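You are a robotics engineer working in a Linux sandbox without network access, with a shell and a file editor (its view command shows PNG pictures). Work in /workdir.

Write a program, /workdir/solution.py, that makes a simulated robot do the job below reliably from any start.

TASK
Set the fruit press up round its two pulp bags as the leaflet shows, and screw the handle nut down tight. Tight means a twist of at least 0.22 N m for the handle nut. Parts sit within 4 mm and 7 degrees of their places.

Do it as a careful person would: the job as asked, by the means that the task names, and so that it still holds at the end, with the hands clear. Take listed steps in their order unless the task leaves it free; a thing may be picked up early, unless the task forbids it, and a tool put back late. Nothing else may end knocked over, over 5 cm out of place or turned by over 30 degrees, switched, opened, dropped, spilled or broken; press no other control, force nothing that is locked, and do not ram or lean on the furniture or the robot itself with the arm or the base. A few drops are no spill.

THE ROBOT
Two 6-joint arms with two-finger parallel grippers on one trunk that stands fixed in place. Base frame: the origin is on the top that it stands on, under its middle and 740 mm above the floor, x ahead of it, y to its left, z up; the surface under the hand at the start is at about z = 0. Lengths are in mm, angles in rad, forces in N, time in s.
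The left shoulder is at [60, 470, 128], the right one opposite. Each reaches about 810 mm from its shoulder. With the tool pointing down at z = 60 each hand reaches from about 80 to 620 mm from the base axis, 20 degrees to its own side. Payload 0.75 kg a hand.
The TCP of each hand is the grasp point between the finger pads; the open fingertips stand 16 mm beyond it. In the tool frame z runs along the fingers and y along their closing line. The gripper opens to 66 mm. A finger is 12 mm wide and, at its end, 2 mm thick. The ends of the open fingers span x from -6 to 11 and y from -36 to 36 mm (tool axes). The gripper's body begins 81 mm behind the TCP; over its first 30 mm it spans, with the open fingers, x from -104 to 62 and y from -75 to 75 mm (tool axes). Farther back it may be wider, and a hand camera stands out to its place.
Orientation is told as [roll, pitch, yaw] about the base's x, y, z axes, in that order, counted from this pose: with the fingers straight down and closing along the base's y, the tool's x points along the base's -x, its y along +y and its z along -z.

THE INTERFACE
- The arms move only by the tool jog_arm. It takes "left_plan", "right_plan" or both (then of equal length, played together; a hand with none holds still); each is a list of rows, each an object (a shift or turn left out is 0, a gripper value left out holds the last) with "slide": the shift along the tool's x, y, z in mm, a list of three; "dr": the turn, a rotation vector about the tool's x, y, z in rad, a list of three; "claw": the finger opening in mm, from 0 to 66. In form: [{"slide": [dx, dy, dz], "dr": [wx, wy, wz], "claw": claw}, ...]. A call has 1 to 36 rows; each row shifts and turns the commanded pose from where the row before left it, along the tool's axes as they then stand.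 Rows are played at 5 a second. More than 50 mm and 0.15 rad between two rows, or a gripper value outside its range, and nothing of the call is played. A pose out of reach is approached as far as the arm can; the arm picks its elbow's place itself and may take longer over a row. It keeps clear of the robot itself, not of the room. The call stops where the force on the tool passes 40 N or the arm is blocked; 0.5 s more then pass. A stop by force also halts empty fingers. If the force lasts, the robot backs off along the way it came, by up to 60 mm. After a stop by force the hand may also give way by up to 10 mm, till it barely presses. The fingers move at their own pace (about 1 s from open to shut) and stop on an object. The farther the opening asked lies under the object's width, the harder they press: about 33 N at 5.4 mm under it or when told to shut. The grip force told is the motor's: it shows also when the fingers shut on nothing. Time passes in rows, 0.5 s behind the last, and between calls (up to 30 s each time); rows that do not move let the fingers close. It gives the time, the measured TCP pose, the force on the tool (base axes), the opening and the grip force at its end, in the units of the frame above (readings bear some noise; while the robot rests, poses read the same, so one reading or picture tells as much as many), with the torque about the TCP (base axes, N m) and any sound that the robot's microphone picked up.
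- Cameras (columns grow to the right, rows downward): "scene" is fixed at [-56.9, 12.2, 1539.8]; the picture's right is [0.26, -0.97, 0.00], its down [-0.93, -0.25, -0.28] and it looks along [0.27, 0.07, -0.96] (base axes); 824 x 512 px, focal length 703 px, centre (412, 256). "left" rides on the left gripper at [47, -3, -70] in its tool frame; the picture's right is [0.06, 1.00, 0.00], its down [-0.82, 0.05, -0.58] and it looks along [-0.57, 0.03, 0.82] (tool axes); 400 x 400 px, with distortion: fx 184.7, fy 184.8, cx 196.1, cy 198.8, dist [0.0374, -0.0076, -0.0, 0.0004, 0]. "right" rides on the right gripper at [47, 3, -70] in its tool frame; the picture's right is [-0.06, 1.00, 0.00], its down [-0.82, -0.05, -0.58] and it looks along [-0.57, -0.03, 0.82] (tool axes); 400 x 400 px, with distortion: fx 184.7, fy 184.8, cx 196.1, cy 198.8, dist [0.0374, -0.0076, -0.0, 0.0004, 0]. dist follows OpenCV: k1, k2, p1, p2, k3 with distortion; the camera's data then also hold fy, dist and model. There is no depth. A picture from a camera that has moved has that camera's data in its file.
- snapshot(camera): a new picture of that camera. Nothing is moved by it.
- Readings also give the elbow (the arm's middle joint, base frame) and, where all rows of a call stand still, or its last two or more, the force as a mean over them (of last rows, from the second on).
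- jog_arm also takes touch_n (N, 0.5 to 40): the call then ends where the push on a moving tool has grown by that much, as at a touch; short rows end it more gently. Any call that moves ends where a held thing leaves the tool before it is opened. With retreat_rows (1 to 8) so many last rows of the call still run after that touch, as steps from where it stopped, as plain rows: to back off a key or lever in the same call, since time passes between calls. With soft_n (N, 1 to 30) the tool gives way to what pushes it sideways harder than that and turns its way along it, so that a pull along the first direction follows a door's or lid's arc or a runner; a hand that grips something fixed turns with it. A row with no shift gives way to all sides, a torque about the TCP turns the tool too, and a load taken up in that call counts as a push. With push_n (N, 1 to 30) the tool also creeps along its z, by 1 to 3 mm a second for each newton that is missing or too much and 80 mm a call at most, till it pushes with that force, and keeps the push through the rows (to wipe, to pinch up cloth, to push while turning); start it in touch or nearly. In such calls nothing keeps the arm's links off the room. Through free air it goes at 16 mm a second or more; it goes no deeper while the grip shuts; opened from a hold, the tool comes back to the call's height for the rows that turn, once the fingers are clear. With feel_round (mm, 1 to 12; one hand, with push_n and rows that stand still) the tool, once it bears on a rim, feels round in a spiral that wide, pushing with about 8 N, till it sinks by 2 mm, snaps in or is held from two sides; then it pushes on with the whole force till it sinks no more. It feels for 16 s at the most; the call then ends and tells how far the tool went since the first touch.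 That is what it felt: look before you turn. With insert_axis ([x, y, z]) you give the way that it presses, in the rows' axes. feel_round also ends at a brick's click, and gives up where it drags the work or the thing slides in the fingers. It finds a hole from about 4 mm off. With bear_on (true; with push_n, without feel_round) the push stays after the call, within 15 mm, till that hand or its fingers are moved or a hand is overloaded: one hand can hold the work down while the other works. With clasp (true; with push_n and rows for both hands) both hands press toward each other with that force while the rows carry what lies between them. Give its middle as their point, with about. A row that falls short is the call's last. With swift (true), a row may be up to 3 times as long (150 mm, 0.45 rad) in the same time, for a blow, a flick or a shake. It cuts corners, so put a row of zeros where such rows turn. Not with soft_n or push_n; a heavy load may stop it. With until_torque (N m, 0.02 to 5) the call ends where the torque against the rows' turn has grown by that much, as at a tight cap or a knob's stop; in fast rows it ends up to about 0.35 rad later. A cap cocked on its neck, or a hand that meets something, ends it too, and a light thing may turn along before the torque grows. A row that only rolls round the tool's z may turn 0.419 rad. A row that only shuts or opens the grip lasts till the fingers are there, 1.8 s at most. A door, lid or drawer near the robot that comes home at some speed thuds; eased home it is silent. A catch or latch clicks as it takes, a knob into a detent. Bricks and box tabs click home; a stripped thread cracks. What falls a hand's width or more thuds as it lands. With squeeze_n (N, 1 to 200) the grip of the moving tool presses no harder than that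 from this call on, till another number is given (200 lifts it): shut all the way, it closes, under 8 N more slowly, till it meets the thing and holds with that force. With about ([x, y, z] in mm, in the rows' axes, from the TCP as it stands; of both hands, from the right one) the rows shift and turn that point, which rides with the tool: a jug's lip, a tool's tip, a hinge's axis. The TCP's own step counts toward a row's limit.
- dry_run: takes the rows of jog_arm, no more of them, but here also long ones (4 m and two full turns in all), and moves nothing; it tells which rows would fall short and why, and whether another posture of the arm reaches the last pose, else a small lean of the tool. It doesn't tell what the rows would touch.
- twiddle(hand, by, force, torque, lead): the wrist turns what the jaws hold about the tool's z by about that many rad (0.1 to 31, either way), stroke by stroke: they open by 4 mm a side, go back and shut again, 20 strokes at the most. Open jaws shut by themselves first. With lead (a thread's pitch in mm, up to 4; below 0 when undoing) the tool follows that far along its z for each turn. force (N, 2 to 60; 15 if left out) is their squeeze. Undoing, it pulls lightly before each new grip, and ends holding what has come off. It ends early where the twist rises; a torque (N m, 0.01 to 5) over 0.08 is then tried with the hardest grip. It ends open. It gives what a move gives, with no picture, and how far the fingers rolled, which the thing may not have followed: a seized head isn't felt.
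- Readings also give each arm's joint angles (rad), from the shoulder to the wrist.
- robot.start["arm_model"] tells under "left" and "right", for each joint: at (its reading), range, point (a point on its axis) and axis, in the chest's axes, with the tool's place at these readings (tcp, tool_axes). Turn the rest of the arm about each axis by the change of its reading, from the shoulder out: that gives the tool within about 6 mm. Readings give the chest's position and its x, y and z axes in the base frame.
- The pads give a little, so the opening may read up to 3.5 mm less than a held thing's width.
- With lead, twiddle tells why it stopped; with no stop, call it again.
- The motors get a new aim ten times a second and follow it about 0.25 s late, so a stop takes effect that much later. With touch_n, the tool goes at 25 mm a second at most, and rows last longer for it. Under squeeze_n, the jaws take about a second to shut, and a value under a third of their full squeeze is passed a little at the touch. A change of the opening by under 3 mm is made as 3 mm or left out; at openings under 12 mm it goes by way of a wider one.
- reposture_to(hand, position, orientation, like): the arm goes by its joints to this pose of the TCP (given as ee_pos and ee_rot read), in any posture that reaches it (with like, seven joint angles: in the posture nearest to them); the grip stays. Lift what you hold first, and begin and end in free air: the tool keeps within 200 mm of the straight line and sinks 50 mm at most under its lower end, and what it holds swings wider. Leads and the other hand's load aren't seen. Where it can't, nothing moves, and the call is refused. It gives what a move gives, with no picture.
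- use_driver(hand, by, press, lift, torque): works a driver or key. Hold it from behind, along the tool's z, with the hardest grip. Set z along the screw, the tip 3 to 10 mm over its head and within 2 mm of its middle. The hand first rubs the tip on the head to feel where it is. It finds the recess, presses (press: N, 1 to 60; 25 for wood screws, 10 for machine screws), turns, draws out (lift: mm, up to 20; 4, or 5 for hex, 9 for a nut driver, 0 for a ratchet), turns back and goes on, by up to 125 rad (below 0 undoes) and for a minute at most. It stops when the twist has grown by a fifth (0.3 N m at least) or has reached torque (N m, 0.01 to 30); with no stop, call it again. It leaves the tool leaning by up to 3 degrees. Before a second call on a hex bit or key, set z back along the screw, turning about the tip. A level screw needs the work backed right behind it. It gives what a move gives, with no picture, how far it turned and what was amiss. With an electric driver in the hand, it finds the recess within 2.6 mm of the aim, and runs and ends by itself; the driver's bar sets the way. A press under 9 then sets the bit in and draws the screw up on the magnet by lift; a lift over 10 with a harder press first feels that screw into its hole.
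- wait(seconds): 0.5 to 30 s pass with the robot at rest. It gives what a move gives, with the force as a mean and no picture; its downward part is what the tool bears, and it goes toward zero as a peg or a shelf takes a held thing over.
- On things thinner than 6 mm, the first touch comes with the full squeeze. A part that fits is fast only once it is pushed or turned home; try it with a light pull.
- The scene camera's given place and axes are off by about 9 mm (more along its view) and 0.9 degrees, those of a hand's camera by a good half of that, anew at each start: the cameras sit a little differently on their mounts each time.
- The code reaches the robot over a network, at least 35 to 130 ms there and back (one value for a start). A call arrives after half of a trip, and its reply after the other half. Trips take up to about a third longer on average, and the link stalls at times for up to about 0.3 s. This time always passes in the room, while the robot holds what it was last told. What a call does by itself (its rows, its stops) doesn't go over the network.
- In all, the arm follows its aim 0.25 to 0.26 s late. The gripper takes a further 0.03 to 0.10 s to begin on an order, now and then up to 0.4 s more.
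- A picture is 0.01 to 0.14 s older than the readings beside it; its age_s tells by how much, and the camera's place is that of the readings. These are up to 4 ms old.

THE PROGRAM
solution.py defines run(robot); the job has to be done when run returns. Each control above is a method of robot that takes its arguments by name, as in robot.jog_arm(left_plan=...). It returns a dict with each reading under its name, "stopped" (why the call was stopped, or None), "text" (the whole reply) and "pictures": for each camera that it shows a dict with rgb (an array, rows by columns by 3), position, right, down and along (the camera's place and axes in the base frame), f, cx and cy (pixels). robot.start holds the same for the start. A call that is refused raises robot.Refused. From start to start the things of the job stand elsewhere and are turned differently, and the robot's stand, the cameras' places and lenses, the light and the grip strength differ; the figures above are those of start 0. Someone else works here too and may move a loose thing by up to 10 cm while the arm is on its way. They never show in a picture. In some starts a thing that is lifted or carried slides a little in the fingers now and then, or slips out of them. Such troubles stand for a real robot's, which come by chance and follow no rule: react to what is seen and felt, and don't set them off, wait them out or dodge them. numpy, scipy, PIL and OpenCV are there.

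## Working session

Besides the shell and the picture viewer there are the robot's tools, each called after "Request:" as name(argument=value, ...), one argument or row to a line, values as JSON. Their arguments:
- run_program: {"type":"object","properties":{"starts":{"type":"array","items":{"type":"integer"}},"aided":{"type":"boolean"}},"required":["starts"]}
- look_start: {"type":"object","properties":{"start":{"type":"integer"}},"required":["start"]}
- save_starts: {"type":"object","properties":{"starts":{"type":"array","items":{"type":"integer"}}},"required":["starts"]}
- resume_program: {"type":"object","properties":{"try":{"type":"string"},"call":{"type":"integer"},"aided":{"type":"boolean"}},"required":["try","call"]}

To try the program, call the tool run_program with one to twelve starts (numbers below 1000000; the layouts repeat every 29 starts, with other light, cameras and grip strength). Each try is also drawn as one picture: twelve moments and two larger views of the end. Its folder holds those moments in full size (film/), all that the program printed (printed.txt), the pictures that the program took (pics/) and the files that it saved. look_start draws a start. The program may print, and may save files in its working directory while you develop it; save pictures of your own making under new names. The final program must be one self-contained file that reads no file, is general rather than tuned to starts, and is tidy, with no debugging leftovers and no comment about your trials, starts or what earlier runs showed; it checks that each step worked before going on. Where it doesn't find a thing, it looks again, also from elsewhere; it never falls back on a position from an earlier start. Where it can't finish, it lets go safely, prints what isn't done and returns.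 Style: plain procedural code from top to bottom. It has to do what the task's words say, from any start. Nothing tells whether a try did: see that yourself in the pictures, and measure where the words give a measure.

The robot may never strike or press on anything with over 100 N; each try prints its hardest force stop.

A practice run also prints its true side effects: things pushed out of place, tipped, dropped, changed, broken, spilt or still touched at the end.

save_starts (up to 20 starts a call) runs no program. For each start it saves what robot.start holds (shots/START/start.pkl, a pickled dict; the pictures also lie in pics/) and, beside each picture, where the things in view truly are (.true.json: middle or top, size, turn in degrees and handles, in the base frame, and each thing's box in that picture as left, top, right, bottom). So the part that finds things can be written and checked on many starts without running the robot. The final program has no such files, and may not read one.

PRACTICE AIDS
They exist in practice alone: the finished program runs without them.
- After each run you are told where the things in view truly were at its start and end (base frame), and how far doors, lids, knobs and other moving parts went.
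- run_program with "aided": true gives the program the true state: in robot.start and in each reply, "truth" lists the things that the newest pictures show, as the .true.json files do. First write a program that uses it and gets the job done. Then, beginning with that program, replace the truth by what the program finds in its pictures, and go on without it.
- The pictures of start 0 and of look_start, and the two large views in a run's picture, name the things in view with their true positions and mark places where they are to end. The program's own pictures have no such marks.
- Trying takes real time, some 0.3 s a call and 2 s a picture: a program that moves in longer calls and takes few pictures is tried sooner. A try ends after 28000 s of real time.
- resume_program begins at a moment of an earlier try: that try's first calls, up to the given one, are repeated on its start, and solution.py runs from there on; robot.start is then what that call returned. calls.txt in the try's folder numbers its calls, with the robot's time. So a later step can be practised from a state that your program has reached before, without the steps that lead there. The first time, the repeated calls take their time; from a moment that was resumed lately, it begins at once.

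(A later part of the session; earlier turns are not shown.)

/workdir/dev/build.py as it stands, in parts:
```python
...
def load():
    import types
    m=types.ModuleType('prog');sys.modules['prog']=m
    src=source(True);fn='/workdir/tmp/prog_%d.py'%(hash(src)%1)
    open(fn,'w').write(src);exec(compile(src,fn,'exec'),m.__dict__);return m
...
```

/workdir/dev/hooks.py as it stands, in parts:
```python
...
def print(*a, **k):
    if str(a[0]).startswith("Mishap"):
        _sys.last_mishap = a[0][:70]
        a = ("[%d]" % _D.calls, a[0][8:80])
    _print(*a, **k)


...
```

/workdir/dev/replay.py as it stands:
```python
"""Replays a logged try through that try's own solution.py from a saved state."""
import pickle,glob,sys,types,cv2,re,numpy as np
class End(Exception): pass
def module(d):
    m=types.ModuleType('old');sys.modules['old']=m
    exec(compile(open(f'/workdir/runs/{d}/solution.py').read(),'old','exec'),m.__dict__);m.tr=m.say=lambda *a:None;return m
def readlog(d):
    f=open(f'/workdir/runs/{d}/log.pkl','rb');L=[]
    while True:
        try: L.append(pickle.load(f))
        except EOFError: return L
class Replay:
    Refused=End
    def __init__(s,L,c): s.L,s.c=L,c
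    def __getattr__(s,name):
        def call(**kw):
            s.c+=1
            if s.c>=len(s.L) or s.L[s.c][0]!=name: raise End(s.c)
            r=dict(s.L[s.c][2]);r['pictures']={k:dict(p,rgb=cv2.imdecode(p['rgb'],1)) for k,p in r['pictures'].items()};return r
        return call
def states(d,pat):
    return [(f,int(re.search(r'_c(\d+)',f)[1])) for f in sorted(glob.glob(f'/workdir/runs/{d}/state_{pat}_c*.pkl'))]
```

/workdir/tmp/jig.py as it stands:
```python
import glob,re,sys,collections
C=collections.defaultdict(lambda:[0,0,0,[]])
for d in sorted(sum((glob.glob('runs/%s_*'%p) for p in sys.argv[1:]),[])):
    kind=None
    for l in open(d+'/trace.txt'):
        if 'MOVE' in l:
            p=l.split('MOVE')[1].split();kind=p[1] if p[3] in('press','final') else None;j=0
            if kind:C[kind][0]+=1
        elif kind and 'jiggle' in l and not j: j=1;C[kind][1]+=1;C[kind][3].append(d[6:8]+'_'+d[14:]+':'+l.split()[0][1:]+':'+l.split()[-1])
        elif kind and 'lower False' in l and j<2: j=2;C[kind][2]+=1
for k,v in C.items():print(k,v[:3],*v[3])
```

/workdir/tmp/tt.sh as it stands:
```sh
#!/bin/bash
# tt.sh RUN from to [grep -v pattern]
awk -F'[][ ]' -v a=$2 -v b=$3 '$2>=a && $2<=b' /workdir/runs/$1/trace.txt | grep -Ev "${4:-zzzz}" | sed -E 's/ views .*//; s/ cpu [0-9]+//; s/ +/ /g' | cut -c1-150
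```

```bash
cd /workdir
tmp/tt.sh 020_start50 1055 1097 "route|settle|travel|CHECK|fingers" | awk '{$2="";print}' | cut -c1-75 | grep -v "glide [1-9] " | tail -42 | paste - - | sed 's/glide//g; s/err \[[^]]*\]//g'; tmp/tt.sh 020_start55 54 61 "route|settle"; sed -n 60,62p runs/020_start55/calls.txt | cut -c1-200
```

```text
[1057  hub h 184.1 sup 0.44	[1058  STOP stopped in row 3 (right hand): the torque grew by the amount as
[1058  stroke True az -3 T [-0.18 0.07 -0.09] F [-1.2 -0.8 -4. ]	[1063  hub h 184.5 sup 0.57
[1064   0  F [2.7 2.4 2. ] Tz 0.06	[1065   0  F [2.7 1.2 2. ] Tz 0.05
[1066   0  F [4.4 1.8 2.2] Tz 0.10	[1067   0  F [2.2 1.5 1.6] Tz 0.06
[1068   0  F [3.7 1.2 3. ] Tz 0.10	[1069   0  F [0.9 0.7 0.6] Tz 0.07
[1070   0  F [3.4 2.2 2.1] Tz 0.07	[1071   0  F [1.8 1.2 1.7] Tz 0.06
[1072   0  F [1.7 1.1 1.8] Tz 0.04	[1073   0  F [2.6 0.6 2.4] Tz 0.09
[1074   0  F [2.3 0.8 1.5] Tz 0.02	[1075   0  F [ 1.1 -0.6 2.3] Tz 0.09
[1076   0  F [1.5 0.5 2.9] Tz 0.08	[1077   0  F [-0.3 -0.7 1.5] Tz 0.10
[1081  hub h 183.7 sup 0.31	[1082  STOP stopped in row 2 (right hand): the torque grew by the amount as
[1082  stroke True az -0 T [ 0.15 -0.34 -0.12] F [-3.5 -2.6 -5.7]	[1087  hub h 184.0 sup 0.31
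[1088   0  F [3.8 1.5 3.6] Tz 0.10	[1089   0  F [1.1 0. 2.3] Tz 0.10
[1090   0  F [4. 1.7 2.7] Tz 0.16	[1091   0  F [2.5 1.6 2.4] Tz 0.26
[1092   0  F [3.7 2.6 3.3] Tz 0.39	[1093   0  F [2.8 2. 3. ] Tz 0.30
[1094   0  F [3.4 3.6 3.4] Tz 0.12	[1096   30  F [-2.6 -2.6 -2.6] Tz -0.04
[54 160] travel True left err 5.6
[55 166] travel True right err 2.4
[56 166] locate (-1.7 -1.4 1.3 | 0.1 -0.0 -0.2) merit 0.69
[57 167] glide 41 err [ 0.3 -0.4 -0.2] F [-0.1 0.7 0.3] Tz -0.09
[58 169] glide 29 err [ 0.5 -0.4 -0.6] F [-0.2 -1.3 1.2] Tz -0.06
[59 170] fingers left 0 -> 17.7
[60 171] glide 38 err [-2.9 1.3 -3.4] F [-0.5 -0.8 -6.2] Tz 0.06
[61 173] RECOVER [396.12 386.27 130.91] Mishap: a floor slipped out of the left hand.
60 171.4 s jog_arm
61 173.2 s jog_arm
62 177.8 s jog_arm
```

```bash
cd /workdir; python - <<'EOF'
import glob,re,pickle
for d in sorted(glob.glob('runs/01[67]_*')+glob.glob('runs/020_*')):
    try: T=open(d+'/trace.txt').read().split('\n')
    except: continue
    i=[k for k,l in enumerate(T) if ' hub h' in l]
    if not i: continue
    c=int(T[i[-1]][1:].split()[0]);f=open(d+'/log.pkl','rb');L=[]
    try:
        while 1: n,kw,r=pickle.load(f);r.pop('pictures');L.append((n,kw,r))
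    except EOFError: pass
    h='left' if 'left_plan' in L[c+1][1] else 'right'
    import numpy as np
    from scipy.spatial.transform import Rotation as R
    o=[];r0=R.from_euler('xyz',L[c][2][h+'_ee_rot'])
    for n,kw,r in L[c+1:c+16]:
        if n!='jog_arm' or r[h+'_grip_width']>45: break
        o.append('%.0f:%.2f/%.1f'%(-np.degrees((R.from_euler('xyz',r[h+'_ee_rot'])*r0.inv()).as_rotvec()[2]),r[h+'_ft_torque'][2],r[h+'_grip_width']))
    print(d[5:],'F%.0f'%L[c][2][h+'_gripper_force'],'tilt%.0f'%np.degrees(np.arccos(r0.as_matrix()[2,2])),*o[-7:],sum(' hub h' in l for l in T))
EOF
tail -n 30 runs/016*/trace.txt | grep -iE "T |tz" | cut -c1-110 | tail -8
```

```text
017_start1 F31 tilt41 2:0.52/35.1 20
017_start16 F33 tilt26 145:0.24/31.0 21
017_start19 F34 tilt33 3:0.19/35.3 7:0.25/35.3 10:0.40/34.9 13:0.44/34.9 16:0.55/34.9 19
017_start20 F33 tilt41 3:0.08/34.9 7:0.24/34.6 10:0.40/34.6 13:0.55/34.6 16
017_start24 F33 tilt22 1:0.28/34.6 5:0.29/34.6 8:0.45/34.6 11:0.51/34.6 18
017_start25 F32 tilt38 2:0.54/35.1 16
017_start27 F25 tilt22 3:0.07/34.8 5:0.33/34.6 9:0.40/34.6 12:0.41/34.6 15:0.58/34.6 23
017_start28 F33 tilt40 3:0.49/34.9 19
020_start30 F29 tilt40 7:0.10/35.3 10:0.06/34.9 14:0.25/34.6 17:0.30/34.6 20:0.35/34.6 23:0.41/34.6 27:0.48/34.6 20
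020_start32 F33 tilt11 1:0.32/35.5 5:0.22/35.5 10:0.12/34.7 13:0.14/34.7 14:0.52/34.7 18
020_start33 F33 tilt46 3:0.30/34.8 7:0.47/34.8 21
020_start45 F32 tilt30 2:0.20/35.0 6:0.31/34.5 9:0.40/34.5 12:0.45/34.5 15:0.58/34.5 16
020_start47 F34 tilt32 3:0.15/34.7 7:0.32/34.5 10:0.42/34.5 13:0.46/34.5 16
020_start50 F29 tilt23 3:0.10/35.6 6:0.10/35.6 10:0.16/35.4 13:0.26/35.4 16:0.39/35.6 20:0.30/35.6 24:0.12/35.2 18
[305 2317] S 15 20 pos [ -0.8  -0.4 182.1] lag 2.3 Tz 0.64 T6 -0.43 T [ 0.04 -0.24  0.63] F [-2.7  1.  -0.5] w
[306 2318] S 15 22 pos [ -0.5  -0.6 182. ] lag 1.3 Tz 0.41 T6 -0.25 T [-0.01 -0.2   0.4 ] F [-3.3  0.6  0.8] w
[307 2320] S 15 24 pos [ -0.4  -0.3 181.8] lag 0.3 Tz 0.18 T6 -0.07 T [-0.02 -0.15  0.17] F [-3.6  1.7  0.4] w
[308 2322] S 15 26 pos [ -1.2  -0.8 181.5] lag 2.3 Tz 0.65 T6 -0.44 T [ 0.05 -0.26  0.64] F [-5.8  2.2 -0.6] w
[309 2323] S 15 28 pos [ -1.2  -0.6 181.1] lag 1.1 Tz 0.41 T6 -0.24 T [-0.04 -0.22  0.4 ] F [-6.   2.5 -0.1] w
[310 2325] S 15 30 pos [ -3.3  -3.  181. ] lag 0.4 Tz 0.18 T6 -0.14 T [-0.06 -0.02  0.19] F [-6.3  2.3 -0.9] w
[315 2333] NUT (-0.2 -1.0 183.4 | -0.9 0.3 -51.8) h 183.4
[318 2336] NUT (0.2 -0.6 183.7 | 0.6 -0.1 -52.1) h 183.7
```

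```bash
cd /workdir && wc -l src/*.py && cat src/80_plan.py
```

```text
    81 src/10_geometry.py
    99 src/20_arms.py
   199 src/30_parts.py
   289 src/40_vision.py
   268 src/50_search.py
   150 src/55_fallen.py
   214 src/60_room.py
   147 src/70_motion.py
   561 src/80_plan.py
   180 src/85_survey.py
   244 src/90_handle.py
   110 src/95_nut.py
    92 src/99_run.py
  2634 total


# ---------------------------------------------------------------- ways to hold the things

PAD_CENTRE = np.array([4, 0, 9.0])
GAPE = 11.0
ROUND = range(0, 360, 30)

# Grips for a thing that stands: the pads' x and y, the lowest z of the fingertips, the tool's
# azimuths, the width between the pads and a price for being second best.
GRIPS = {
    "floor": [(0, 34, 7.5, [-90], 17, 0), (0, -34, 7.5, [90], 17, 0),
              (78, 0, 10, [90, -90], 5, 3), (-78, 0, 10, [90, -90], 5, 3)],
    "bag": [(0.2 - y * y / 400, y, 73, [90, -90], 41 - y * y / 200, abs(y) / 20)
            for y in (-19, 0, 19)],
    "stave": [(-1.9, 0, 96, [90, -90], 9.2, 0), (-2.5, 0, 92, [0, 180], 42, 0.5),
              (-2.1, -12, 96, [90], 9, 3), (-2.1, 12, 96, [-90], 9, 3)],
    "hoop": [(0, y, 2, [90, -90], 11, 0) for y in (-85, 85)],
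    "board": [(-5.5, y, 19, ROUND, 9.8, 0) for y in (-26, 26)],
    "block": [(x, 0, 15, [0, 180], 24, 0) for x in (-22, 0, 22)]
             + [(-28, 0, 22, [0], 24, 4), (28, 0, 22, [180], 24, 4)],
    "plate": [(0, y, 5, [90, -90], 40, abs(y) / 60) for y in (-28, -15, 0, 15, 28)],
    "washer": [(0, 0, 2, ROUND, 41, 0)],
    "nut": [(0, 0, z, [-25, 0, 25, 155, 180, 205], 35, price) for z, price in ((14, 0), (21, 3))]}

# Where a thing can be pinched from any side: the x, y and z of the middle between the pads, the
# closing axis, turns about the thing's z that give more such places, the width and a price.
PINCHES = {
    "floor": [([0], [38], [13], X, (0, 180), 17, 0), ([77.5], [0], [18], X, range(0, 360, 45), 5, 2),
              ([0], [50.3], [5], Y, (0, 180), 59.4, 3), ([73], [0], [12], Z, ROUND, 24, 5)],
    "bag": [([0], [0], (24, 46, 68), X, [0], 41, 0), ([-0.7], (-19, 19), (24, 68), X, [0], 39, 1)],
    "stave": [([-1.5], [0], range(15, 100, 15), Y, [0], 42, 0), ([-1.9], [0], [103], X, [0], 9, 1),
              ([-0.5], (-12, 0, 12), (12, 45, 80), X, [0], 12, 1)],
    "hoop": [([0], [85], [9], X, (0, 180), 11, 0), ([71.8], [0], [9], X, ROUND, 2, 4)],
    "board": [([-1.3], (-18, 18), [8], X, [0], 55, 1), ([-18], (-42, -24, 24, 42), [8], Z, [0], 15.6, 1),
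              ([12], (-20, 0, 20), [8], Z, [0], 15.6, 1)],
    "block": [((-30, -12, 12, 30), [0], [17], Y, [0], 24, 0), ((-33, -12, 12, 33), [0], [17], Z, [0], 34, 1)],
    "plate": [([0], (-38, -15, 15, 38), [11], X, [0], 40, 0), ([0], (-38, -20, 20, 38), [11], Z, [0], 22, 1)],
    "washer": [([0], [0], [5.5], X, ROUND, 41, 0), ([14], [0], [5.5], Z, ROUND, 11, 1)],
    "nut": [([0], [0], (6, 17, 28), Y, (-25, 0, 25), 35, 0), ([0], (-10, 10), [17], Z, [0], 34, 1),
            ((-28, 28), [0], [16], Y, [0], 10, 4), ((-28, 28), [0], [16], Z, [0], 10, 4)]}
CLOSING = {X: turn(Z, np.pi / 2), Y: np.eye(4), Z: turn(X, np.pi / 2)}


def grip_set(poses, holds, widths, openings, prices):
    """Grips: the tool's poses in the thing's frame before and after the fingers shut, and so on."""
    return Record(poses=poses, holds=holds, widths=widths, openings=openings, prices=prices)


def subset(grips, keep):
    return Record(**{name: values[keep] for name, values in vars(grips).items()})


def hand_fits(shape, grips):
    """Which grips keep the open hand off the thing."""
    gaps = cKDTree(shape.skin).query(apply(grips.poses, hand_centres(grips.openings)),
                                     distance_upper_bound=25)[0] - HAND[:, 3]
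    return gaps.min(1) > 1


def tilt_price(tools):
    return (np.arccos(np.clip(-tools[:, Z, Z], -1, 1)) / (50 * DEG)) ** 2


def tip_heights(tools, openings):
    """How high the lower fingertip is."""
    return apply(tools, corners((-1, 9), [0], [16]))[..., Z].min(-1) - abs(tools[..., Z, Y]) * openings / 2


def usual_grips(kind, shape):
    poses, facts = [], []
    for x, y, lowest, azimuths, width, price in GRIPS[kind]:
        for azimuth, tilt, roll in corners(azimuths, range(0, 81, 10), (0, 180)) * DEG:
            tool = leaning(azimuth, tilt, roll)
            pad = apply(tool, PAD_CENTRE)[0]
            poses.append(shift(x - pad[X], y - pad[Y], lowest - tip_heights(tool, 0)) @ tool)
            facts.append((width, price))
    poses, (widths, prices) = np.array(poses), np.transpose(facts)
    grips = grip_set(poses, poses, widths, widths + GAPE, prices + tilt_price(poses))
    return subset(grips, hand_fits(shape, grips))


def all_pinches(w, kind):
    """Tool poses in the thing's frame, widths and prices: the usual grips, and all round each pinch."""
    usual = w.grips[kind]
    poses, facts = list(usual.poses), list(zip(usual.widths, usual.prices - tilt_price(usual.poses)))
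    for xs, ys, zs, axis, turns, width, price in PINCHES[kind]:
        for middle in corners(xs, ys, zs):
            about, side, roll = corners(turns, np.arange(0, 360, 12), (0, 180)).T * DEG
            poses += list(turn(Z, about) @ shift(*middle) @ CLOSING[axis] @ turn(Y, side)
                          @ turn(Z, roll) @ shift(*-PAD_CENTRE))
            facts += [(width, price)] * len(about)
    return np.array(poses), *np.transpose(facts)


def fit_for_use(thing, grips):
    """Those grips that keep the hand off the thing; one that lies may be stood up either way round."""
    grips = subset(grips, hand_fits(thing.shape, grips))
    if thing.kind in REVERSIBLE and not standing(thing.pose):
        grips = subset(grips, np.arange(2 * len(grips.poses)) // 2)
        grips.holds[1::2] = flips(thing.shape)[1] @ grips.holds[1::2]
    return grips


def awkward_grips(w, thing, slants):
    """Grips for a thing however it lies; the fingers meet it at these slants and turn it as they shut."""
    holds, widths, prices = all_pinches(w, thing.kind)
    pinch, slant = np.indices((len(holds), len(slants))).reshape(2, -1)
    degrees = Rotation.from_matrix(slants[:, :3, :3]).magnitude()[slant] / DEG
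    openings = np.minimum(widths[pinch] + GAPE + degrees / 2, WIDE_OPEN)
    tools = thing.pose @ holds[pinch] @ slants[slant]
    rise = np.clip(apply(thing.pose, thing.shape.skin)[:, Z].min() + 1.5 - tip_heights(tools, openings), 0, None)
    holds = holds[pinch] @ shift(x=rise * tools[:, Z, X], z=rise * tools[:, Z, Z])
    grips = grip_set(inv(thing.pose) @ shift(z=rise) @ tools, holds, widths[pinch], openings,
                     prices[pinch] + tilt_price(tools) + rise / 5 + degrees / 8)
    return fit_for_use(thing, subset(grips, (rise < 7) & (tools[:, Z, Z] < 0.1)))


def grip_slants():
    """Turns of the tool away from a grip, about its pads."""
    pivots = [(Z, angle) for angle in range(8, 49, 8)] + [(X, angle) for angle in (12, 24)]
    return np.array([shift(*PAD_CENTRE) @ turn(axis, sense * angle * DEG) @ shift(*(0, aside, 0) - PAD_CENTRE)
                     for axis, angle in pivots for sense in (1, -1) for aside in (-7, 0, 7)])


def rocking_grips(bag):
    """Grips for a bag on its round back: one finger goes under its side, the other rocks it onto that one."""
    hull, poses, holds, prices = shift(-31), [], [], []
    level, lowest = hull @ turn(Z, -np.arcsin(bag.pose[Z, Y])), apply(bag.pose, bag.shape.skin)[:, Z].min()
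    for side, tilt, roll in corners((1, -1), (40, 43, 46), (0, 180)):
        rock = level @ shift(y=7 * side) @ turn(Z, -side * (90 - tilt) * DEG) @ inv(hull)
        for skew, along, _ in corners(range(-30, 31, 10), (-10, 0, 10), [0]):
            hold = (shift(0.2, 0, 46 + along) @ turn(X, (skew - 90 * side) * DEG)
                    @ turn(Z, (90 + roll) * DEG) @ shift(*-PAD_CENTRE))
            tool = bag.pose @ rock @ hold
            hold = hold @ shift(z=(lowest + 1 - tip_heights(tool, WIDE_OPEN)) / tool[Z, Z])
            poses.append(rock @ hold)
            holds.append(hold)
            prices.append(abs(tilt - 42) / 4 + (skew / 15) ** 2 + abs(along) / 10)
    widths = np.full(len(poses), 41.0)
    return fit_for_use(bag, grip_set(np.array(poses), np.array(holds), widths,
                                     np.full_like(widths, WIDE_OPEN), np.array(prices)))


# ---------------------------------------------------------------- planning

STANDOFF, LIFT = 70.0, 38.0
OVER_TABLE = np.array([45, 12])

# In the leaflet's order. For each kind: its offset from the spindle and height over the tray, the
# turns about the spindle that give its places, and the stations on the way there, each as the
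# distance outward from the place and the height above it.
STEPS = {kind: Record(offset=offset, turns=turns, stations=stations)
         for kind, offset, turns, stations in (
    ("floor", (0, 0, 1.2), [0], [(0, 216), (0, 11)]),
    ("bag", (31.5, 0, 7), [0, 180], [(30, 39), (0, 20)]),
    ("stave", (66.5, 0, 7.2), range(0, 360, 45), [(28, 33), (0, 21)]),
    ("hoop", (0, 0, 101.6), [0], [(0, 118), (0, 30)]),
    ("board", (29.5, 0, 99.3), [0, 180], [(22, 46), (0, 32)]),
    ("block", (0, 26, 115), [0, 180], [(18, 42), (0, 28)]),
    ("plate", (0, 0, 149.1), [0], [(0, 70), (0, 59)]),
    ("washer", (0, 0, 171), [0], [(0, 48), (0, 37)]),
    ("nut", (0, 0, 194.6), [0], [(0, 26), (0, 14)]))}


def next_kind(w):
    """The first kind in the leaflet's order that is not all in place."""
    for kind in STEPS:
        if sum(thing.placed for thing in of_kind(w, kind)) < KINDS[kind].count:
            return kind
    return None


def loose_things(w):
    return [thing for thing in w.things if thing.kind in STEPS and not thing.placed]


def free_places(w, kind):
    """The places still open to this kind; each is a list of poses that look alike."""
    step, alike = STEPS[kind], np.arange(0, 360, max(KINDS[kind].period, 60)) * DEG
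    if kind == "nut":
        alike = np.arange(0, 360, 30) * DEG
    places = [w.tray @ turn(Z, angle * DEG) @ shift(*step.offset) @ turn(Z, alike)
              for angle in step.turns]
    taken = [thing.pose[:3, 3] for thing in of_kind(w, kind) if thing.placed]
    return [place for place in places if all(norm(place[0, :3, 3] - spot) > 15 for spot in taken)]


def sits_in(thing, seat, leeway=1.0):
    """Whether the thing is within the allowed 4 mm and 7 degrees of a seat, times the leeway."""
    offset = inv(seat) @ thing.pose
    if thing.kind in ("washer", "nut"):
        offset = offset @ turn(Z, -heading(offset))
    error = pose_step(offset)
    return norm(error[:3]) < 4 * leeway and norm(error[3:]) < 7 * DEG * leeway


def stations_to(w, kind, seat):
    """Where a thing pauses on its way to a seat in the press."""
    outward = unit((seat - w.tray)[:2, 3])
    return np.array([shift(*(out * outward), up) @ seat for out, up in STEPS[kind].stations])


def on_spindle(w, thing):
    """Whether the spindle passes through the thing."""
    spindle = apply(inv(thing.pose) @ w.tray, corners([0], [0], range(8, 205, 4)))
    inside = ((spindle > thing.shape.low) & (spindle < thing.shape.high)).all(1)
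    return not any(STEPS[thing.kind].offset[:2]) and inside.any()


def way_out(w, thing):
    """The shift that takes a thing clear of all round it with the least scraping."""
    if standing(thing.pose):
        return shift(z=LIFT)
    skin = some_points(thing.shape, thing.pose, 300)
    if on_spindle(w, thing):
        return shift(z=w.tray[Z, 3] + 222 - skin[:, Z].min())
    ways = unit(np.vstack([(0, 0, 1), circle(1, 0.15, 8), circle(1, 1.2, 8)]))
    ways = np.vstack([length * ways for length in (LIFT, 70, 110)])
    gaps = make_room(w, [thing]).query(skin + np.linspace(0, ways, 13)[1:, :, None],
                                       distance_upper_bound=12)[0]
    lengths = norm(ways, axis=1)
    prices = ((gaps < 2.5).mean((0, 2)) * lengths * 4 + 0.5 * np.clip(12 - gaps[-1].min(1), 0, None)
              + lengths / 25 + norm(ways[:, :2], axis=1) / 20)
    return shift(*ways[prices.argmin()])


def strain(joints):
    """A price for postures near the ends of the joints' ranges; infinite beyond them."""
    slack = np.minimum(joints - JOINT_LOW, JOINT_HIGH - joints)
    return np.nan_to_num((3 * np.clip(1 - slack / 0.3, 0, 1) ** 2).sum(-1), nan=np.inf)


def rate(room, arm, tools, openings, kind):
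    """A price for each row of tool poses that a hand with such a thing is to pass through."""
    joints = reach(arm, tools)
    prices = (strain(joints) + burden(arm, joints, kind)).max(1)
    prices[~(abs(np.diff(joints, axis=1)).max((1, 2)) < 1.2)] = np.inf
    gaps = np.full(len(tools), FAR)
    for k in range(tools.shape[1]):
        alive = np.flatnonzero(np.isfinite(prices))
        for first in range(0, len(alive), 500):
            rows = alive[first:first + 500]
            gaps[rows] = np.minimum(gaps[rows], clearance(
                room, arm, joints[rows, k], openings[rows], far=14))
        prices[gaps < 0.5] = np.inf
    marks = np.array([(0, 0, 0), (40, 0, -100.0)])
    for failure in arm.failures:
        apart = norm(apply(tools, marks) - apply(failure, marks), axis=(2, 3)).min(1)
        prices += 5 * np.exp(-(apart / 50) ** 2)
    return prices + 6 * np.clip(1 - gaps / 14, 0, 1) ** 3


def pick_tools(pose, grips, lift=shift(z=LIFT)):
    """For each grip, the tool's way: looking, nearing, gripping and lifting."""
    tools = pose @ grips
    return np.stack([tools @ shift(z=-STANDOFF), tools @ shift(z=-25), tools, lift @ tools], -3)


def put_tools(stations, seat, holds):
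    """For each grip, the tool's way: through the stations, to the seat and back from it."""
    poses = [stations[0], (stations[0] + stations[-1]) / 2, stations[-1], seat]
    return np.stack([pose @ holds for pose in poses]
                    + [seat @ holds @ shift(z=-back) for back in (20, 55)], -3)


def pick_prices(w, thing, grips):
    """The price of picking the thing up, for each arm and grip."""
    room, tools = make_room(w, [thing]), pick_tools(thing.pose, grips.poses, way_out(w, thing))
    return grips.prices + [rate(room, arm, tools, grips.openings, thing.kind) for arm in w.arms]


def put_prices(w, room, kind, place, grips):
    """The price of putting a thing in this place, for each of its seats, each arm and each grip."""
    return np.array([[rate(room, arm, put_tools(stations_to(w, kind, seat), seat, grips.holds),
                           np.minimum(grips.widths + GAPE, WIDE_OPEN), kind)
                      for arm in w.arms] for seat in place])


def cheapest(prices, count=1):
    """The indices of the lowest finite prices."""
    order = np.argsort(prices, axis=None)[:count]
    return [np.unravel_index(k, prices.shape) for k in order if np.isfinite(prices.flat[k])]


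def make_move(w, thing, grips, arm, grip, seat, stations, goal):
    """A move of a thing by an arm. Its goal is the "press", the "table" or the other "hand"."""
    return Record(thing=thing, arm=w.arms[arm], grip=grips.poses[grip], hold=grips.holds[grip],
                  width=grips.widths[grip], opening=grips.openings[grip], lift=way_out(w, thing),
                  seat=seat, stations=stations, goal=goal, usual=grips is w.grips[thing.kind])


def move_to_press(w, thing, grips, place, prices):
    """The move with the lowest of these prices, which go by seat, arm and grip; or None."""
    for seat, arm, grip in cheapest(prices):
        return make_move(w, thing, grips, arm, grip, place[seat],
                         stations_to(w, thing.kind, place[seat]), "press")
    return None


def free_spots(shape, stance, room):
    """Poses in which a thing could rest on the open table, and a price for each."""
    spots = corners(np.arange(130, 650, 25), np.arange(-400, 401, 25), [15])
    reach_out = norm(apply(stance, shape.skin)[:, :2], axis=1).max()
    gaps = np.min([room.query(spots + (0, 0, up), distance_upper_bound=250)[0]
                   for up in (0, 50, 100)], 0) - reach_out
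    spots, gaps = spots[gaps > 18], gaps[gaps > 18]
    poses = shift(*spots.T[:2])[:, None] @ turn(Z, np.arange(0, 360, 20) * DEG) @ stance
    return poses.reshape(-1, 4, 4), np.repeat(3 * np.clip(1 - gaps / 80, 0, 1) ** 2, poses.shape[1])


def move_to_table(w, thing, grips, firsts, seconds=None, stance=np.eye(4)):
    """A move to a spot on the table, in this stance, or None.

    firsts are the prices of taking the thing now, by arm and grip. If it is to be taken up again,
    seconds are the prices of going on with each of the usual grips.
    """
    room = make_room(w, [thing])
    spots, crowding = free_spots(thing.shape, stance, room)
    lowest = (apply(stance @ grips.holds, hand_centres(grips.openings))[..., Z] - HAND[:, 3]).min(1)
    legs = [(grips, np.where(lowest > -2, firsts + tilt_price(stance @ grips.holds), np.inf))]
    if seconds is not None:
        legs.append((w.grips[thing.kind], seconds))
    hope, tables = crowding + norm((spots - thing.pose)[:, :3, 3], axis=1) / 400, []
    for held, prices in legs:
        options = cheapest(prices, 16)
        totals = np.reshape([prices[arm, grip] + sum(
            strain(reach(w.arms[arm], spots @ held.holds[grip] @ shift(z=-back))) for back in (0, STANDOFF))
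            for arm, grip in options], (len(options), len(spots)))
        tables.append((held, prices, options, totals))
        hope = hope + totals.min(0, initial=np.inf)
    best, move = np.inf, None
    for (spot,) in cheapest(hope + np.random.default_rng(0).uniform(0, 1, len(hope)), 120):
        price, choices = crowding[spot], []
        for held, prices, options, totals in tables:
            arm, grip = options[totals[:, spot].argmin()]
            price += prices[arm, grip] + rate(room, w.arms[arm], pick_tools(
                spots[spot], held.holds[[grip]]), held.openings[[grip]], thing.kind)[0]
            choices.append((arm, grip))
        if price < best:
            best, move = price, (*choices[0], spots[spot], shift(z=OVER_TABLE) @ spots[spot])
    return move and make_move(w, thing, grips, *move, "table")


def meeting_poses(thing, room):
    """Poses of all kinds in the open air between the arms, and a price for each."""
    random = np.random.default_rng(0)
    middles = random.uniform((150, -180, 130), (520, 180, 380), (20000, 3))
    middles = middles[room.query(middles)[0] > thing.shape.radius + 40]
    poses = shift(*middles.T)
    poses[:, :3, :3] = Rotation.from_quat(random.normal(size=(len(poses), 4))).as_matrix()
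    return poses @ shift(*-thing.shape.middle), middles[:, Z] / 100


def move_to_hand(w, thing, grips, firsts, seconds):
    """A move that hands the thing to the other hand, which takes it with a usual grip; or None."""
    room, usual, backs = make_room(w, [thing]), w.grips[thing.kind], shift(z=[0, -25, -STANDOFF])
    meetings, heights = meeting_poses(thing, room)
    pairs = np.full(firsts.shape + usual.prices.shape, np.inf)
    for arm, grip in cheapest(firsts, 60):
        hand = apply(grips.holds[grip] @ backs[:2], hand_centres(grips.widths[grip] + GAPE))
        giver, free = cKDTree(ball_skin(hand, HAND[:, 3])), np.isfinite(seconds[1 - arm])
        gaps = (giver.query(apply(usual.poses[free], hand_centres(usual.openings[free])),
                            distance_upper_bound=45)[0] - HAND[:, 3]).min(1, initial=20)
        pairs[arm, grip, free] = (firsts[arm, grip] + seconds[1 - arm, free]
                                  + np.where(gaps > 4, 60 / (gaps + 2).clip(1), np.inf))
    best, move = np.inf, None
    for arm, grip, take in cheapest(pairs + np.random.default_rng(0).uniform(0, 1.5, pairs.shape), 30):
        giver, taker = w.arms[arm], w.arms[1 - arm]
        gives, takes = grips.holds[grip] @ backs, usual.poses[take] @ backs
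        hope = heights + strain(reach(giver, meetings @ gives[0])) + strain(reach(taker, meetings @ takes[0]))
        for (k,) in cheapest(hope, 6):
            price = pairs[arm, grip, take] + heights[k] + rate(
                room, giver, (meetings[k] @ gives)[None], grips.openings[[grip]], thing.kind)[0] + rate(
                room, taker, (meetings[k] @ takes)[None], usual.openings[[take]], thing.kind)[0]
            if price < best:
                best, move = price, make_move(w, thing, grips, arm, grip, meetings[k], None, "hand")
                move.onward = make_move(w, thing, usual, 1 - arm, take, None, None, None)
    return move


def onward_prices(w, thing):
    """The price of going on with each arm and usual grip, once the thing has been set right."""
    usual = w.grips[thing.kind]
    if thing.kind != next_kind(w):
        return np.array([usual.prices, usual.prices])
    room = make_room(w, [thing])
    return usual.prices + np.min([put_prices(w, room, thing.kind, place, usual).min(0)
                                  for place in free_places(w, thing.kind)], 0)


def plan_with(w, thing, grips, firsts, to_press):
    """A move with one of these grips: into the press, else upright onto the table, else to the other hand."""
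    best = np.argsort(firsts.min(0))[:400]
    best = best[np.isfinite(firsts.min(0)[best])]
    if not len(best):
        return None
    grips, firsts = subset(grips, best), firsts[:, best]
    if to_press and thing.kind == next_kind(w):
        room, places = make_room(w, [thing]), free_places(w, thing.kind)
        prices = np.array([firsts + put_prices(w, room, thing.kind, place, grips) for place in places])
        for place, *_ in cheapest(prices):
            return move_to_press(w, thing, grips, places[place], prices[place])
    seconds = onward_prices(w, thing)
    return (move_to_table(w, thing, grips, firsts, seconds)
            or move_to_hand(w, thing, grips, firsts, seconds))


def plan_awkward(w, thing):
    """A move for a thing that has fallen, or that no usual grip can take; or None."""
    for slants in (np.eye(4)[None], grip_slants()):
        on_its_back = thing.kind == "bag" and thing.pose[Z, X] < -0.95 and len(slants) > 1
        grips = rocking_grips(thing) if on_its_back else awkward_grips(w, thing, slants)
        move = len(grips.poses) and plan_with(w, thing, grips, pick_prices(w, thing, grips), True)
        if move:
            return move
    return None


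def plan_held(w, arm, to_press):
    """A move for the thing that the arm holds; if there is no better one, it is laid down as it lay."""
    thing, hold, width = arm.load, inv(arm.grip)[None], np.array([arm.held_width + 2])
    grips = grip_set(hold, hold, width, np.minimum(width + GAPE, WIDE_OPEN), np.zeros(1))
    firsts = np.array([[0 if item is arm else np.inf] for item in w.arms])
    stance = arm.stance @ shift(*-thing.shape.middle)
    stance = shift(z=-apply(stance, thing.shape.skin)[:, Z].min()) @ stance
    return (plan_with(w, thing, grips, firsts, to_press)
            or move_to_table(w, thing, grips, firsts, None, stance))


def plan_standing(w, things):
    """A move for one of these standing things of a kind: into the press, or to a new grip; or None."""
    kind = things[0].kind
    places, usual = free_places(w, kind), w.grips[kind]
    picks = [pick_prices(w, thing, usual) for thing in things]
    room = make_room(w, [thing for thing in things if kind != "stave"])
    puts = [put_prices(w, room, kind, place, usual) for place in places]
    direct = np.array([[(pick + put).min() for put in puts] for pick in picks])
    indirect = np.array([[pick.min() + (put + usual.prices).min() + 5 + 10 * thing.regrips for put in puts]
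                         for thing, pick in zip(things, picks)])
    pairs = list(zip(*linear_sum_assignment(np.minimum(np.minimum(direct, indirect), 100))))
    moves = [(direct[i, j], move_to_press(w, things[i], usual, places[j], picks[i] + puts[j]))
             for i, j in pairs if direct[i, j] <= indirect[i, j] and np.isfinite(direct[i, j])]
    if moves:
        return min(moves, key=lambda item: item[0] - item[1].width / 10)[1]
    for i, j in sorted(pairs, key=lambda pair: indirect[pair]):
        move = move_to_table(w, things[i], usual, picks[i], puts[j].min(0) + usual.prices)
        if move:
            return move
    return None


def with_things(w, things):
    return Record(**{**vars(w), "things": things})


def plan_fetch(w):
    """A move that fetches a later part which the growing press would put out of reach, or None."""
    for thing in loose_things(w):
        if next_kind(w) not in ("bag", "stave") or thing.kind in ("bag", "stave") or thing.regrips > 1:
            continue
        earlier, usual = list(STEPS)[:list(STEPS).index(thing.kind)], w.grips[thing.kind]
        coming = [make_thing(w, part, place[0]) for part in earlier for place in free_places(w, part)]
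        staying = [item for item in w.things if item.placed or item.kind not in earlier]
        later = pick_prices(with_things(w, staying + coming), thing, usual).min()
        if later < 13:
            continue
        now, crowded, move = pick_prices(w, thing, usual), with_things(w, w.things + coming), None
        if now.min() < later - 4:
            move = move_to_table(crowded, thing, usual, now, onward_prices(w, thing))
        elif np.isinf(later):
            move = plan_awkward(w, thing)
        if move:
            return move
    return None


def plan_move(w):
    """The next move: for what is in a hand, else for what has fallen, else for the leaflet's next part."""
    for arm in w.arms:
        if arm.load:
            return plan_held(w, arm, True)
    due = [thing for thing in loose_things(w) if thing.kind == next_kind(w)]
    fallen = [thing for thing in loose_things(w) if not standing(thing.pose)]
    ready = [thing for thing in due if standing(thing.pose)]
    for thing in sorted(fallen, key=lambda thing: -middle_of(thing)[Z]):
        move = plan_awkward(w, thing)
        if move:
            return move
    move = plan_fetch(w) or ready and plan_standing(w, ready)
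    for thing in sorted(ready, key=lambda thing: thing.regrips):
        move = move or plan_awkward(w, thing)
    return move or None


# ---------------------------------------------------------------- choosing where to look from

def holder_postures(move):
    """The postures that the working arm passes through as it picks the thing up and puts it down."""
    tools = [[move.arm.tool] if move.thing.held else pick_tools(move.thing.pose, move.grip, move.lift)]
    if move.goal == "hand":
        return solve_joints(move.arm, np.vstack(tools + [[move.seat @ move.hold]]))
    return solve_joints(move.arm, np.vstack(tools + [put_tools(move.stations, move.seat, move.hold)]))


def cameras_on(arm, target, distances, tilts):
    """Postures from which the arm's camera has the target in its picture, above the fingers."""
    azimuth, tilt, roll, distance = np.array([(a * DEG, t * DEG, r * DEG, d) for a in range(0, 360, 20)
                                              for t in tilts for r in (0, 90, 180, 270)
                                              for d in distances]).T
    joints = reach(arm, shift(*target) @ leaning(azimuth, tilt, roll)
                   @ shift(*(np.outer((0.26, 0, -0.97), distance) - arm.mount[:3, 3:])))
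    return joints[strain(joints) < 2.5]


def visible_share(w, arms, points, scene):
    """How many of the points the first arm's camera would see, with the arms standing so."""
    view = Record(arm=arms[0], lens=arms[0].lens,
                  pose=tool_pose(arms[0], arms[0].joints) @ arms[0].mount)
    view.near = robot_depth(Record(arms=arms), view, (400, 400))
    points = apply(inv(view.pose), points)
    return (in_sight(view, points)[1] & ~hidden(view, points, scene)).mean()


def posed(arm, joints, opening):
    return Record(**{**vars(arm), "joints": joints, "opening": opening})


def plan_view(w, arm, other, room, scene, points, taken, lowest=0):
    """A posture from which the arm's camera sees the points well, and not from the places taken."""
    target = points.mean(0)
    joints = np.vstack([arm.joints, cameras_on(arm, target, (170, 220, 280, 350), (25, 42, 58, 72))])
    tools = tool_pose(arm, joints)
    rays = target - (tools @ arm.mount)[:, :3, 3]
    cosines = unit(rays) @ unit(target - np.reshape(taken, (-1, 3))).T
    sameness = np.where(cosines < 0.97, np.abs(cosines) ** (2 * len(taken)), np.inf).sum(1)
    gaps = clearance(room, arm, joints, WIDE_OPEN, far=45)
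    open_air = (gaps > 20) & (tools[:, Z, 3] > lowest) & (tools[:, X, 3] > 70)
    prices = (strain(joints) + norm(rays, axis=1) / 90 + 2.5 * sameness
              + np.where(open_air, (45 - gaps) / 20, np.inf)
              + np.sqrt(norm((joints - arm.joints) * JOINT_LEVERS, axis=1) / 700))
    best, choice = np.inf, None
    for (k,) in cheapest(prices, 60):
        if prices[k] < best:
            share = visible_share(w, [posed(arm, joints[k], WIDE_OPEN), other], points, scene)
            if prices[k] + 7 * (1 - share) < best and share > 0.1:
                best, choice = prices[k] + 7 * (1 - share), joints[k]
    return choice


def plan_watch(w, move):
    """A posture from which the free hand's camera sees the thing arrive, from another side."""
    skin = some_points(move.thing.shape, np.eye(4))
    postures = holder_postures(move)
    holder = posed(move.arm, postures[-4], move.width)
    room = make_room(w, extra=[arm_skin(holder, postures, move.opening), apply(move.thing.pose, skin),
                               *apply(move.stations, skin)])
    return plan_view(w, other_arm(w, move.arm), holder, room,
                     [thing for thing in w.things if thing is not move.thing],
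                     apply(move.stations[[0, -1, -1]], skin).reshape(-1, 3),
                     [(tool_pose(holder, holder.joints) @ holder.mount)[:3, 3]])
```

```bash
cd /workdir && cat src/90_handle.py
```

```text
# ---------------------------------------------------------------- picking and placing

SQUEEZE = {"bag": 15}
IN_HAND_DOUBT = spread(2.5, 1, 2.5, 1.5, 3, 1.5)
FIXED_DOUBT = spread(0.15, 0.15, 0.15, 0.05, 0.05, 0.1)
SEATED_DOUBT = spread(0.4, 0.4, 0.3, 0.3, 0.3, 0.4)


def make_way(w, move):
    """Parks the free arm if it stands where the working one has to go."""
    other = other_arm(w, move.arm)
    swept = cKDTree(arm_skin(move.arm, holder_postures(move), move.opening))
    if clearance(swept, other, other.joints, other.opening) < 19:
        travel(w, other, PARKED)


def locate(w, arm, thing):
    """Finds the thing afresh in a picture from the hand that is about to take it."""
    view, others = look(w, arm), [item for item in w.things if item is not thing]
    middle = shift(*middle_of(thing))
    nudges = [shift(x, y) @ turn(Z, yaw * DEG) for x, y, yaw in corners((-7, 0, 7), (-7, 0, 7), (-10, 10))]
    trials = []
    for poses in (look_alikes(thing.kind, thing.pose), middle @ nudges @ inv(middle) @ thing.pose):
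        for pose in poses:
            trial = make_thing(w, thing.kind, pose, resting_doubt(pose, 4, 5, 2 if thing.held else 0.7))
            for spans in ((8, 5), (3, 2)):
                adjust([view], [trial], others + [trial], spans, free_views=False)
            trial.merit = trial.support * filling([view], trial, others)[0] - 0.1 * bool(trials)
            trials.append(trial)
        if max(trial.merit for trial in trials) > 0.55:
            break
    best = max(trials, key=lambda trial: trial.merit)
    points = some_points(thing.shape, np.eye(4))
    if best.merit < 0.15 or misfit(best.pose, thing.pose, points) > 12:
        thing.sure = False
        raise RuntimeError(f"a {thing.kind} is no longer as it was")
    thing.pose, thing.merit = best.pose, best.merit


def let_go(w, arm, opening):
    if arm.load:
        arm.load.held, arm.load = False, None
    set_fingers(w, arm, opening)
    glide(w, arm, arm.tool @ shift(z=-55), 9)


def take_hold(w, move):
    """Looks at the thing from close by, goes in and shuts the fingers on it."""
    arm, thing = move.arm, move.thing
    locate(w, arm, thing)
    tool, thing.sure = thing.pose @ move.grip, False
    glide(w, arm, tool @ shift(z=-min(32, 12 + move.width)), 14)
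    glide(w, arm, tool, 7)
    arrived = settle(w, arm, tool, 1.2) < 6
    if arrived:
        set_fingers(w, arm, 0, squeeze_n=SQUEEZE.get(thing.kind, 200))
    if not arrived or not move.width - 7 < arm.opening < move.width + 3:
        let_go(w, arm, move.opening)
        raise RuntimeError(f"the grip on a {thing.kind} missed")


def note_load(move, stance):
    """Notes that the thing now rides with the hand, and how it may be laid down."""
    arm, thing = move.arm, move.thing
    arm.load, arm.grip, arm.held_width, arm.stance = thing, inv(move.hold), arm.opening, stance
    thing.held = thing.sure = True


def pick(w, move):
    arm = move.arm
    take_hold(w, move)
    note_load(move, shift(*-arm.tool[:3, 3]) @ arm.tool @ inv(move.hold))
    lifted = move.lift @ arm.tool
    glide(w, arm, lifted, 8)
    settle(w, arm, lifted, 4)


def press_parts(w):
    """The base and all that is in the press, as fixed marks for the cameras."""
    marks = [thing for thing in w.things if thing.kind == "base" or thing.placed]
    for thing in marks:
        thing.doubt = FIXED_DOUBT if thing.kind == "base" else SEATED_DOUBT
    return marks + [make_thing(w, "spindle", marks[0].pose, FIXED_DOUBT)]


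def fit_to_press(w, views, thing, span, carrier=None):
    """Fits the thing in views that are themselves fitted to the press."""
    marks = press_parts(w)
    poses = [mark.pose for mark in marks]
    for spans in ((span, 0.6 * span), (2.5, 2)):
        adjust(views, [thing] + marks, w.things, spans, carrier)
        for mark, pose in zip(marks, poses):
            mark.pose = pose
    if len(views) > 1 and max(view.support for view in views) < 0.25 and follow_press(w, views):
        raise RuntimeError("the press has been pushed aside")


def seek_load(w, arm, views):
    """Finds a load that has sagged or turned in the fingers."""
    thing, pads = arm.load, arm.tool @ shift(*PAD_CENTRE)
    trials = []
    for x, z, degrees in [*corners([0], [0], (0, -8, 8, -17, 17, -27, 27)),
                          *corners((-6, 6), (-6, 6), (0, -12, 12)), (0, 15, 0)]:
        pose = pads @ shift(x, 0, z) @ turn(Y, degrees * DEG) @ inv(pads) @ arm.tool @ arm.grip
        trial = make_thing(w, thing.kind, pose, thing.doubt)
        scene = [trial if item is thing else item for item in w.things]
        adjust(views, [trial], scene, (9, 5, 2.5), free_views=False)
        trial.merit = trial.support * filling(views, trial, scene)[0] - norm((x, z, degrees)) / 300
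        trials.append(trial)
    thing.pose = max(trials, key=lambda trial: trial.merit).pose


def measure_load(w, arm, watcher, span, doubtful=False):
    """Measures how the load sits in the fingers, against the press."""
    thing = arm.load
    thing.doubt = twists(inv(arm.grip) @ shift(*PAD_CENTRE)) @ IN_HAND_DOUBT
    if not doubtful:
        views = [look(w, camera) for camera in (arm, watcher) if camera]
        fit_to_press(w, views, thing, span, views[0])
    if doubtful or thing.support < 0.3:
        views = [look(w, camera) for camera in (arm, watcher) if camera]
        seek_load(w, arm, views)
        fit_to_press(w, views, thing, 5, views[0])
    arm.grip = inv(arm.tool) @ thing.pose


def foot_points(arm):
    shape = arm.load.shape
    return apply(arm.grip, corners(*np.c_[shape.low, shape.high][:2] * 0.8, [0]))


def bring_over(w, move, station, watcher):
    """Holds the load at the station, as the cameras see it."""
    arm = move.arm
    for attempt in range(3):
        settle(w, arm, station @ inv(arm.grip), 1.5, foot_points(arm))
        measure_load(w, arm, watcher, 5)
        if misfit(arm.tool, station @ inv(arm.grip), foot_points(arm)) < 3:
            break
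    settle(w, arm, station @ inv(arm.grip), 0.9, foot_points(arm))


def height_over(thing, seat):
    return thing.pose[Z, 3] - seat[Z, 3]


def jiggle(w, arm):
    """Shakes the load a little sideways and about its upright, to let it drop into its place."""
    pose, phase = arm.load.pose, np.linspace(0, 1, 34)[1:]
    swell = np.sin(np.pi * phase) ** 0.7
    poses = (shift(*(5 * swell * [np.cos(8 * np.pi * phase), np.sin(8 * np.pi * phase)])) @ pose
             @ turn(Z, 2.5 * DEG * swell * np.sin(5 * np.pi * phase)))
    drive(w, arm, solve_joints(arm, poses @ inv(arm.grip)), 5)


def lower(w, arm, seat):
    """Lowers the load to its seat in short steps; tells whether it got there."""
    owed, jiggles = 0.0, 0
    while height_over(arm.load, seat) > 0.3:
        height = height_over(arm.load, seat)
        if owed > 3.5 and height < 3:
            break
        if owed > 6:
            if jiggles == 2:
                return False
            jiggles, step = jiggles + 1, 0
            jiggle(w, arm)
        else:
            step = min(height + 1.2, 9, 9 - owed)
            aside = np.clip(0.5 * (seat - arm.load.pose)[:2, 3], -1, 1)
            glide(w, arm, shift(*aside, -step) @ arm.tool, 3)
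        owed = max(0, owed + step - height + height_over(arm.load, seat))
    return True


def put(w, move, watcher):
    arm = move.arm
    travel(w, arm, solve_joints(arm, move.stations[0] @ inv(arm.grip)))
    measure_load(w, arm, watcher, 10)
    settle(w, arm, move.stations[0] @ inv(arm.grip), 2 if move.goal == "press" else 6, foot_points(arm))
    for attempt in range(4):
        glide(w, arm, move.stations[-1] @ inv(arm.grip), 6)
        bring_over(w, move, move.stations[-1], watcher)
        if lower(w, arm, move.seat):
            return let_go(w, arm, move.opening)
    raise RuntimeError(f"a {move.thing.kind} does not go down into its place")


def check_seat(w, move):
    """Looks whether the thing sits in its place, and marks it as placed if so."""
    thing, views, fits = move.thing, [look(w, arm) for arm in w.arms], []
    for drop in (12, 0) if thing.kind == "nut" else (0,):
        thing.pose, thing.doubt = shift(z=-drop) @ move.seat, spread(1.2, 1.2, 1, 1.2, 1.2, 1.5)
        fit_to_press(w, views, thing, 5)
        fits.append((thing.support, thing.pose))
    support, thing.pose = max(fits, key=lambda fit: fit[0])
    thing.placed = thing.sure = (support > 0.25 and filling(views, thing, w.things)[0] > 0.6
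                                 and sits_in(thing, move.seat))
    if not thing.placed:
        raise RuntimeError(f"a {thing.kind} does not sit right")


def hand_over(w, move):
    """Brings the load to where the hands meet, and lets the other hand take it."""
    giver, onward = move.arm, move.onward
    travel(w, giver, solve_joints(giver, move.seat @ inv(giver.grip)))
    facing = reach(onward.arm, move.thing.pose @ onward.grip @ shift(z=-STANDOFF))
    if np.isnan(facing).any() or not go(w, onward.arm, facing, onward.opening):
        raise RuntimeError("the hands cannot meet")
    measure_load(w, giver, onward.arm, 10, True)
    take_hold(w, onward)
    let_go(w, giver, move.opening)
    note_load(onward, np.eye(4))


def post_watcher(w, move):
    """Takes the free hand to where it sees the thing arrive; returns that arm, or None."""
    vantage, watcher = plan_watch(w, move), other_arm(w, move.arm)
    return watcher if vantage is not None and go(w, watcher, vantage, WIDE_OPEN) else None


def carry_out(w, move):
    """Makes the move. After an unusual grip it only lifts and measures the thing, to be planned anew."""
    arm, thing, w.move = move.arm, move.thing, move
    w.attempt = arm, thing.pose @ move.grip
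    make_way(w, move)
    if not arm.load:
        travel(w, arm, holder_postures(move)[0], move.opening)
    if not arm.load and not move.usual:
        pick(w, move)
        return measure_load(w, arm, None, 10, True)
    watcher = None if move.goal == "hand" else post_watcher(w, move)
    if not arm.load:
        pick(w, move)
    w.attempt = arm, move.seat @ move.hold
    if move.goal == "hand":
        return hand_over(w, move)
    put(w, move, watcher)
    if move.goal == "press":
        return check_seat(w, move)
    thing.pose, thing.regrips, thing.sure = move.seat, thing.regrips + 1, standing(move.seat)
    return locate(w, arm, thing)
```

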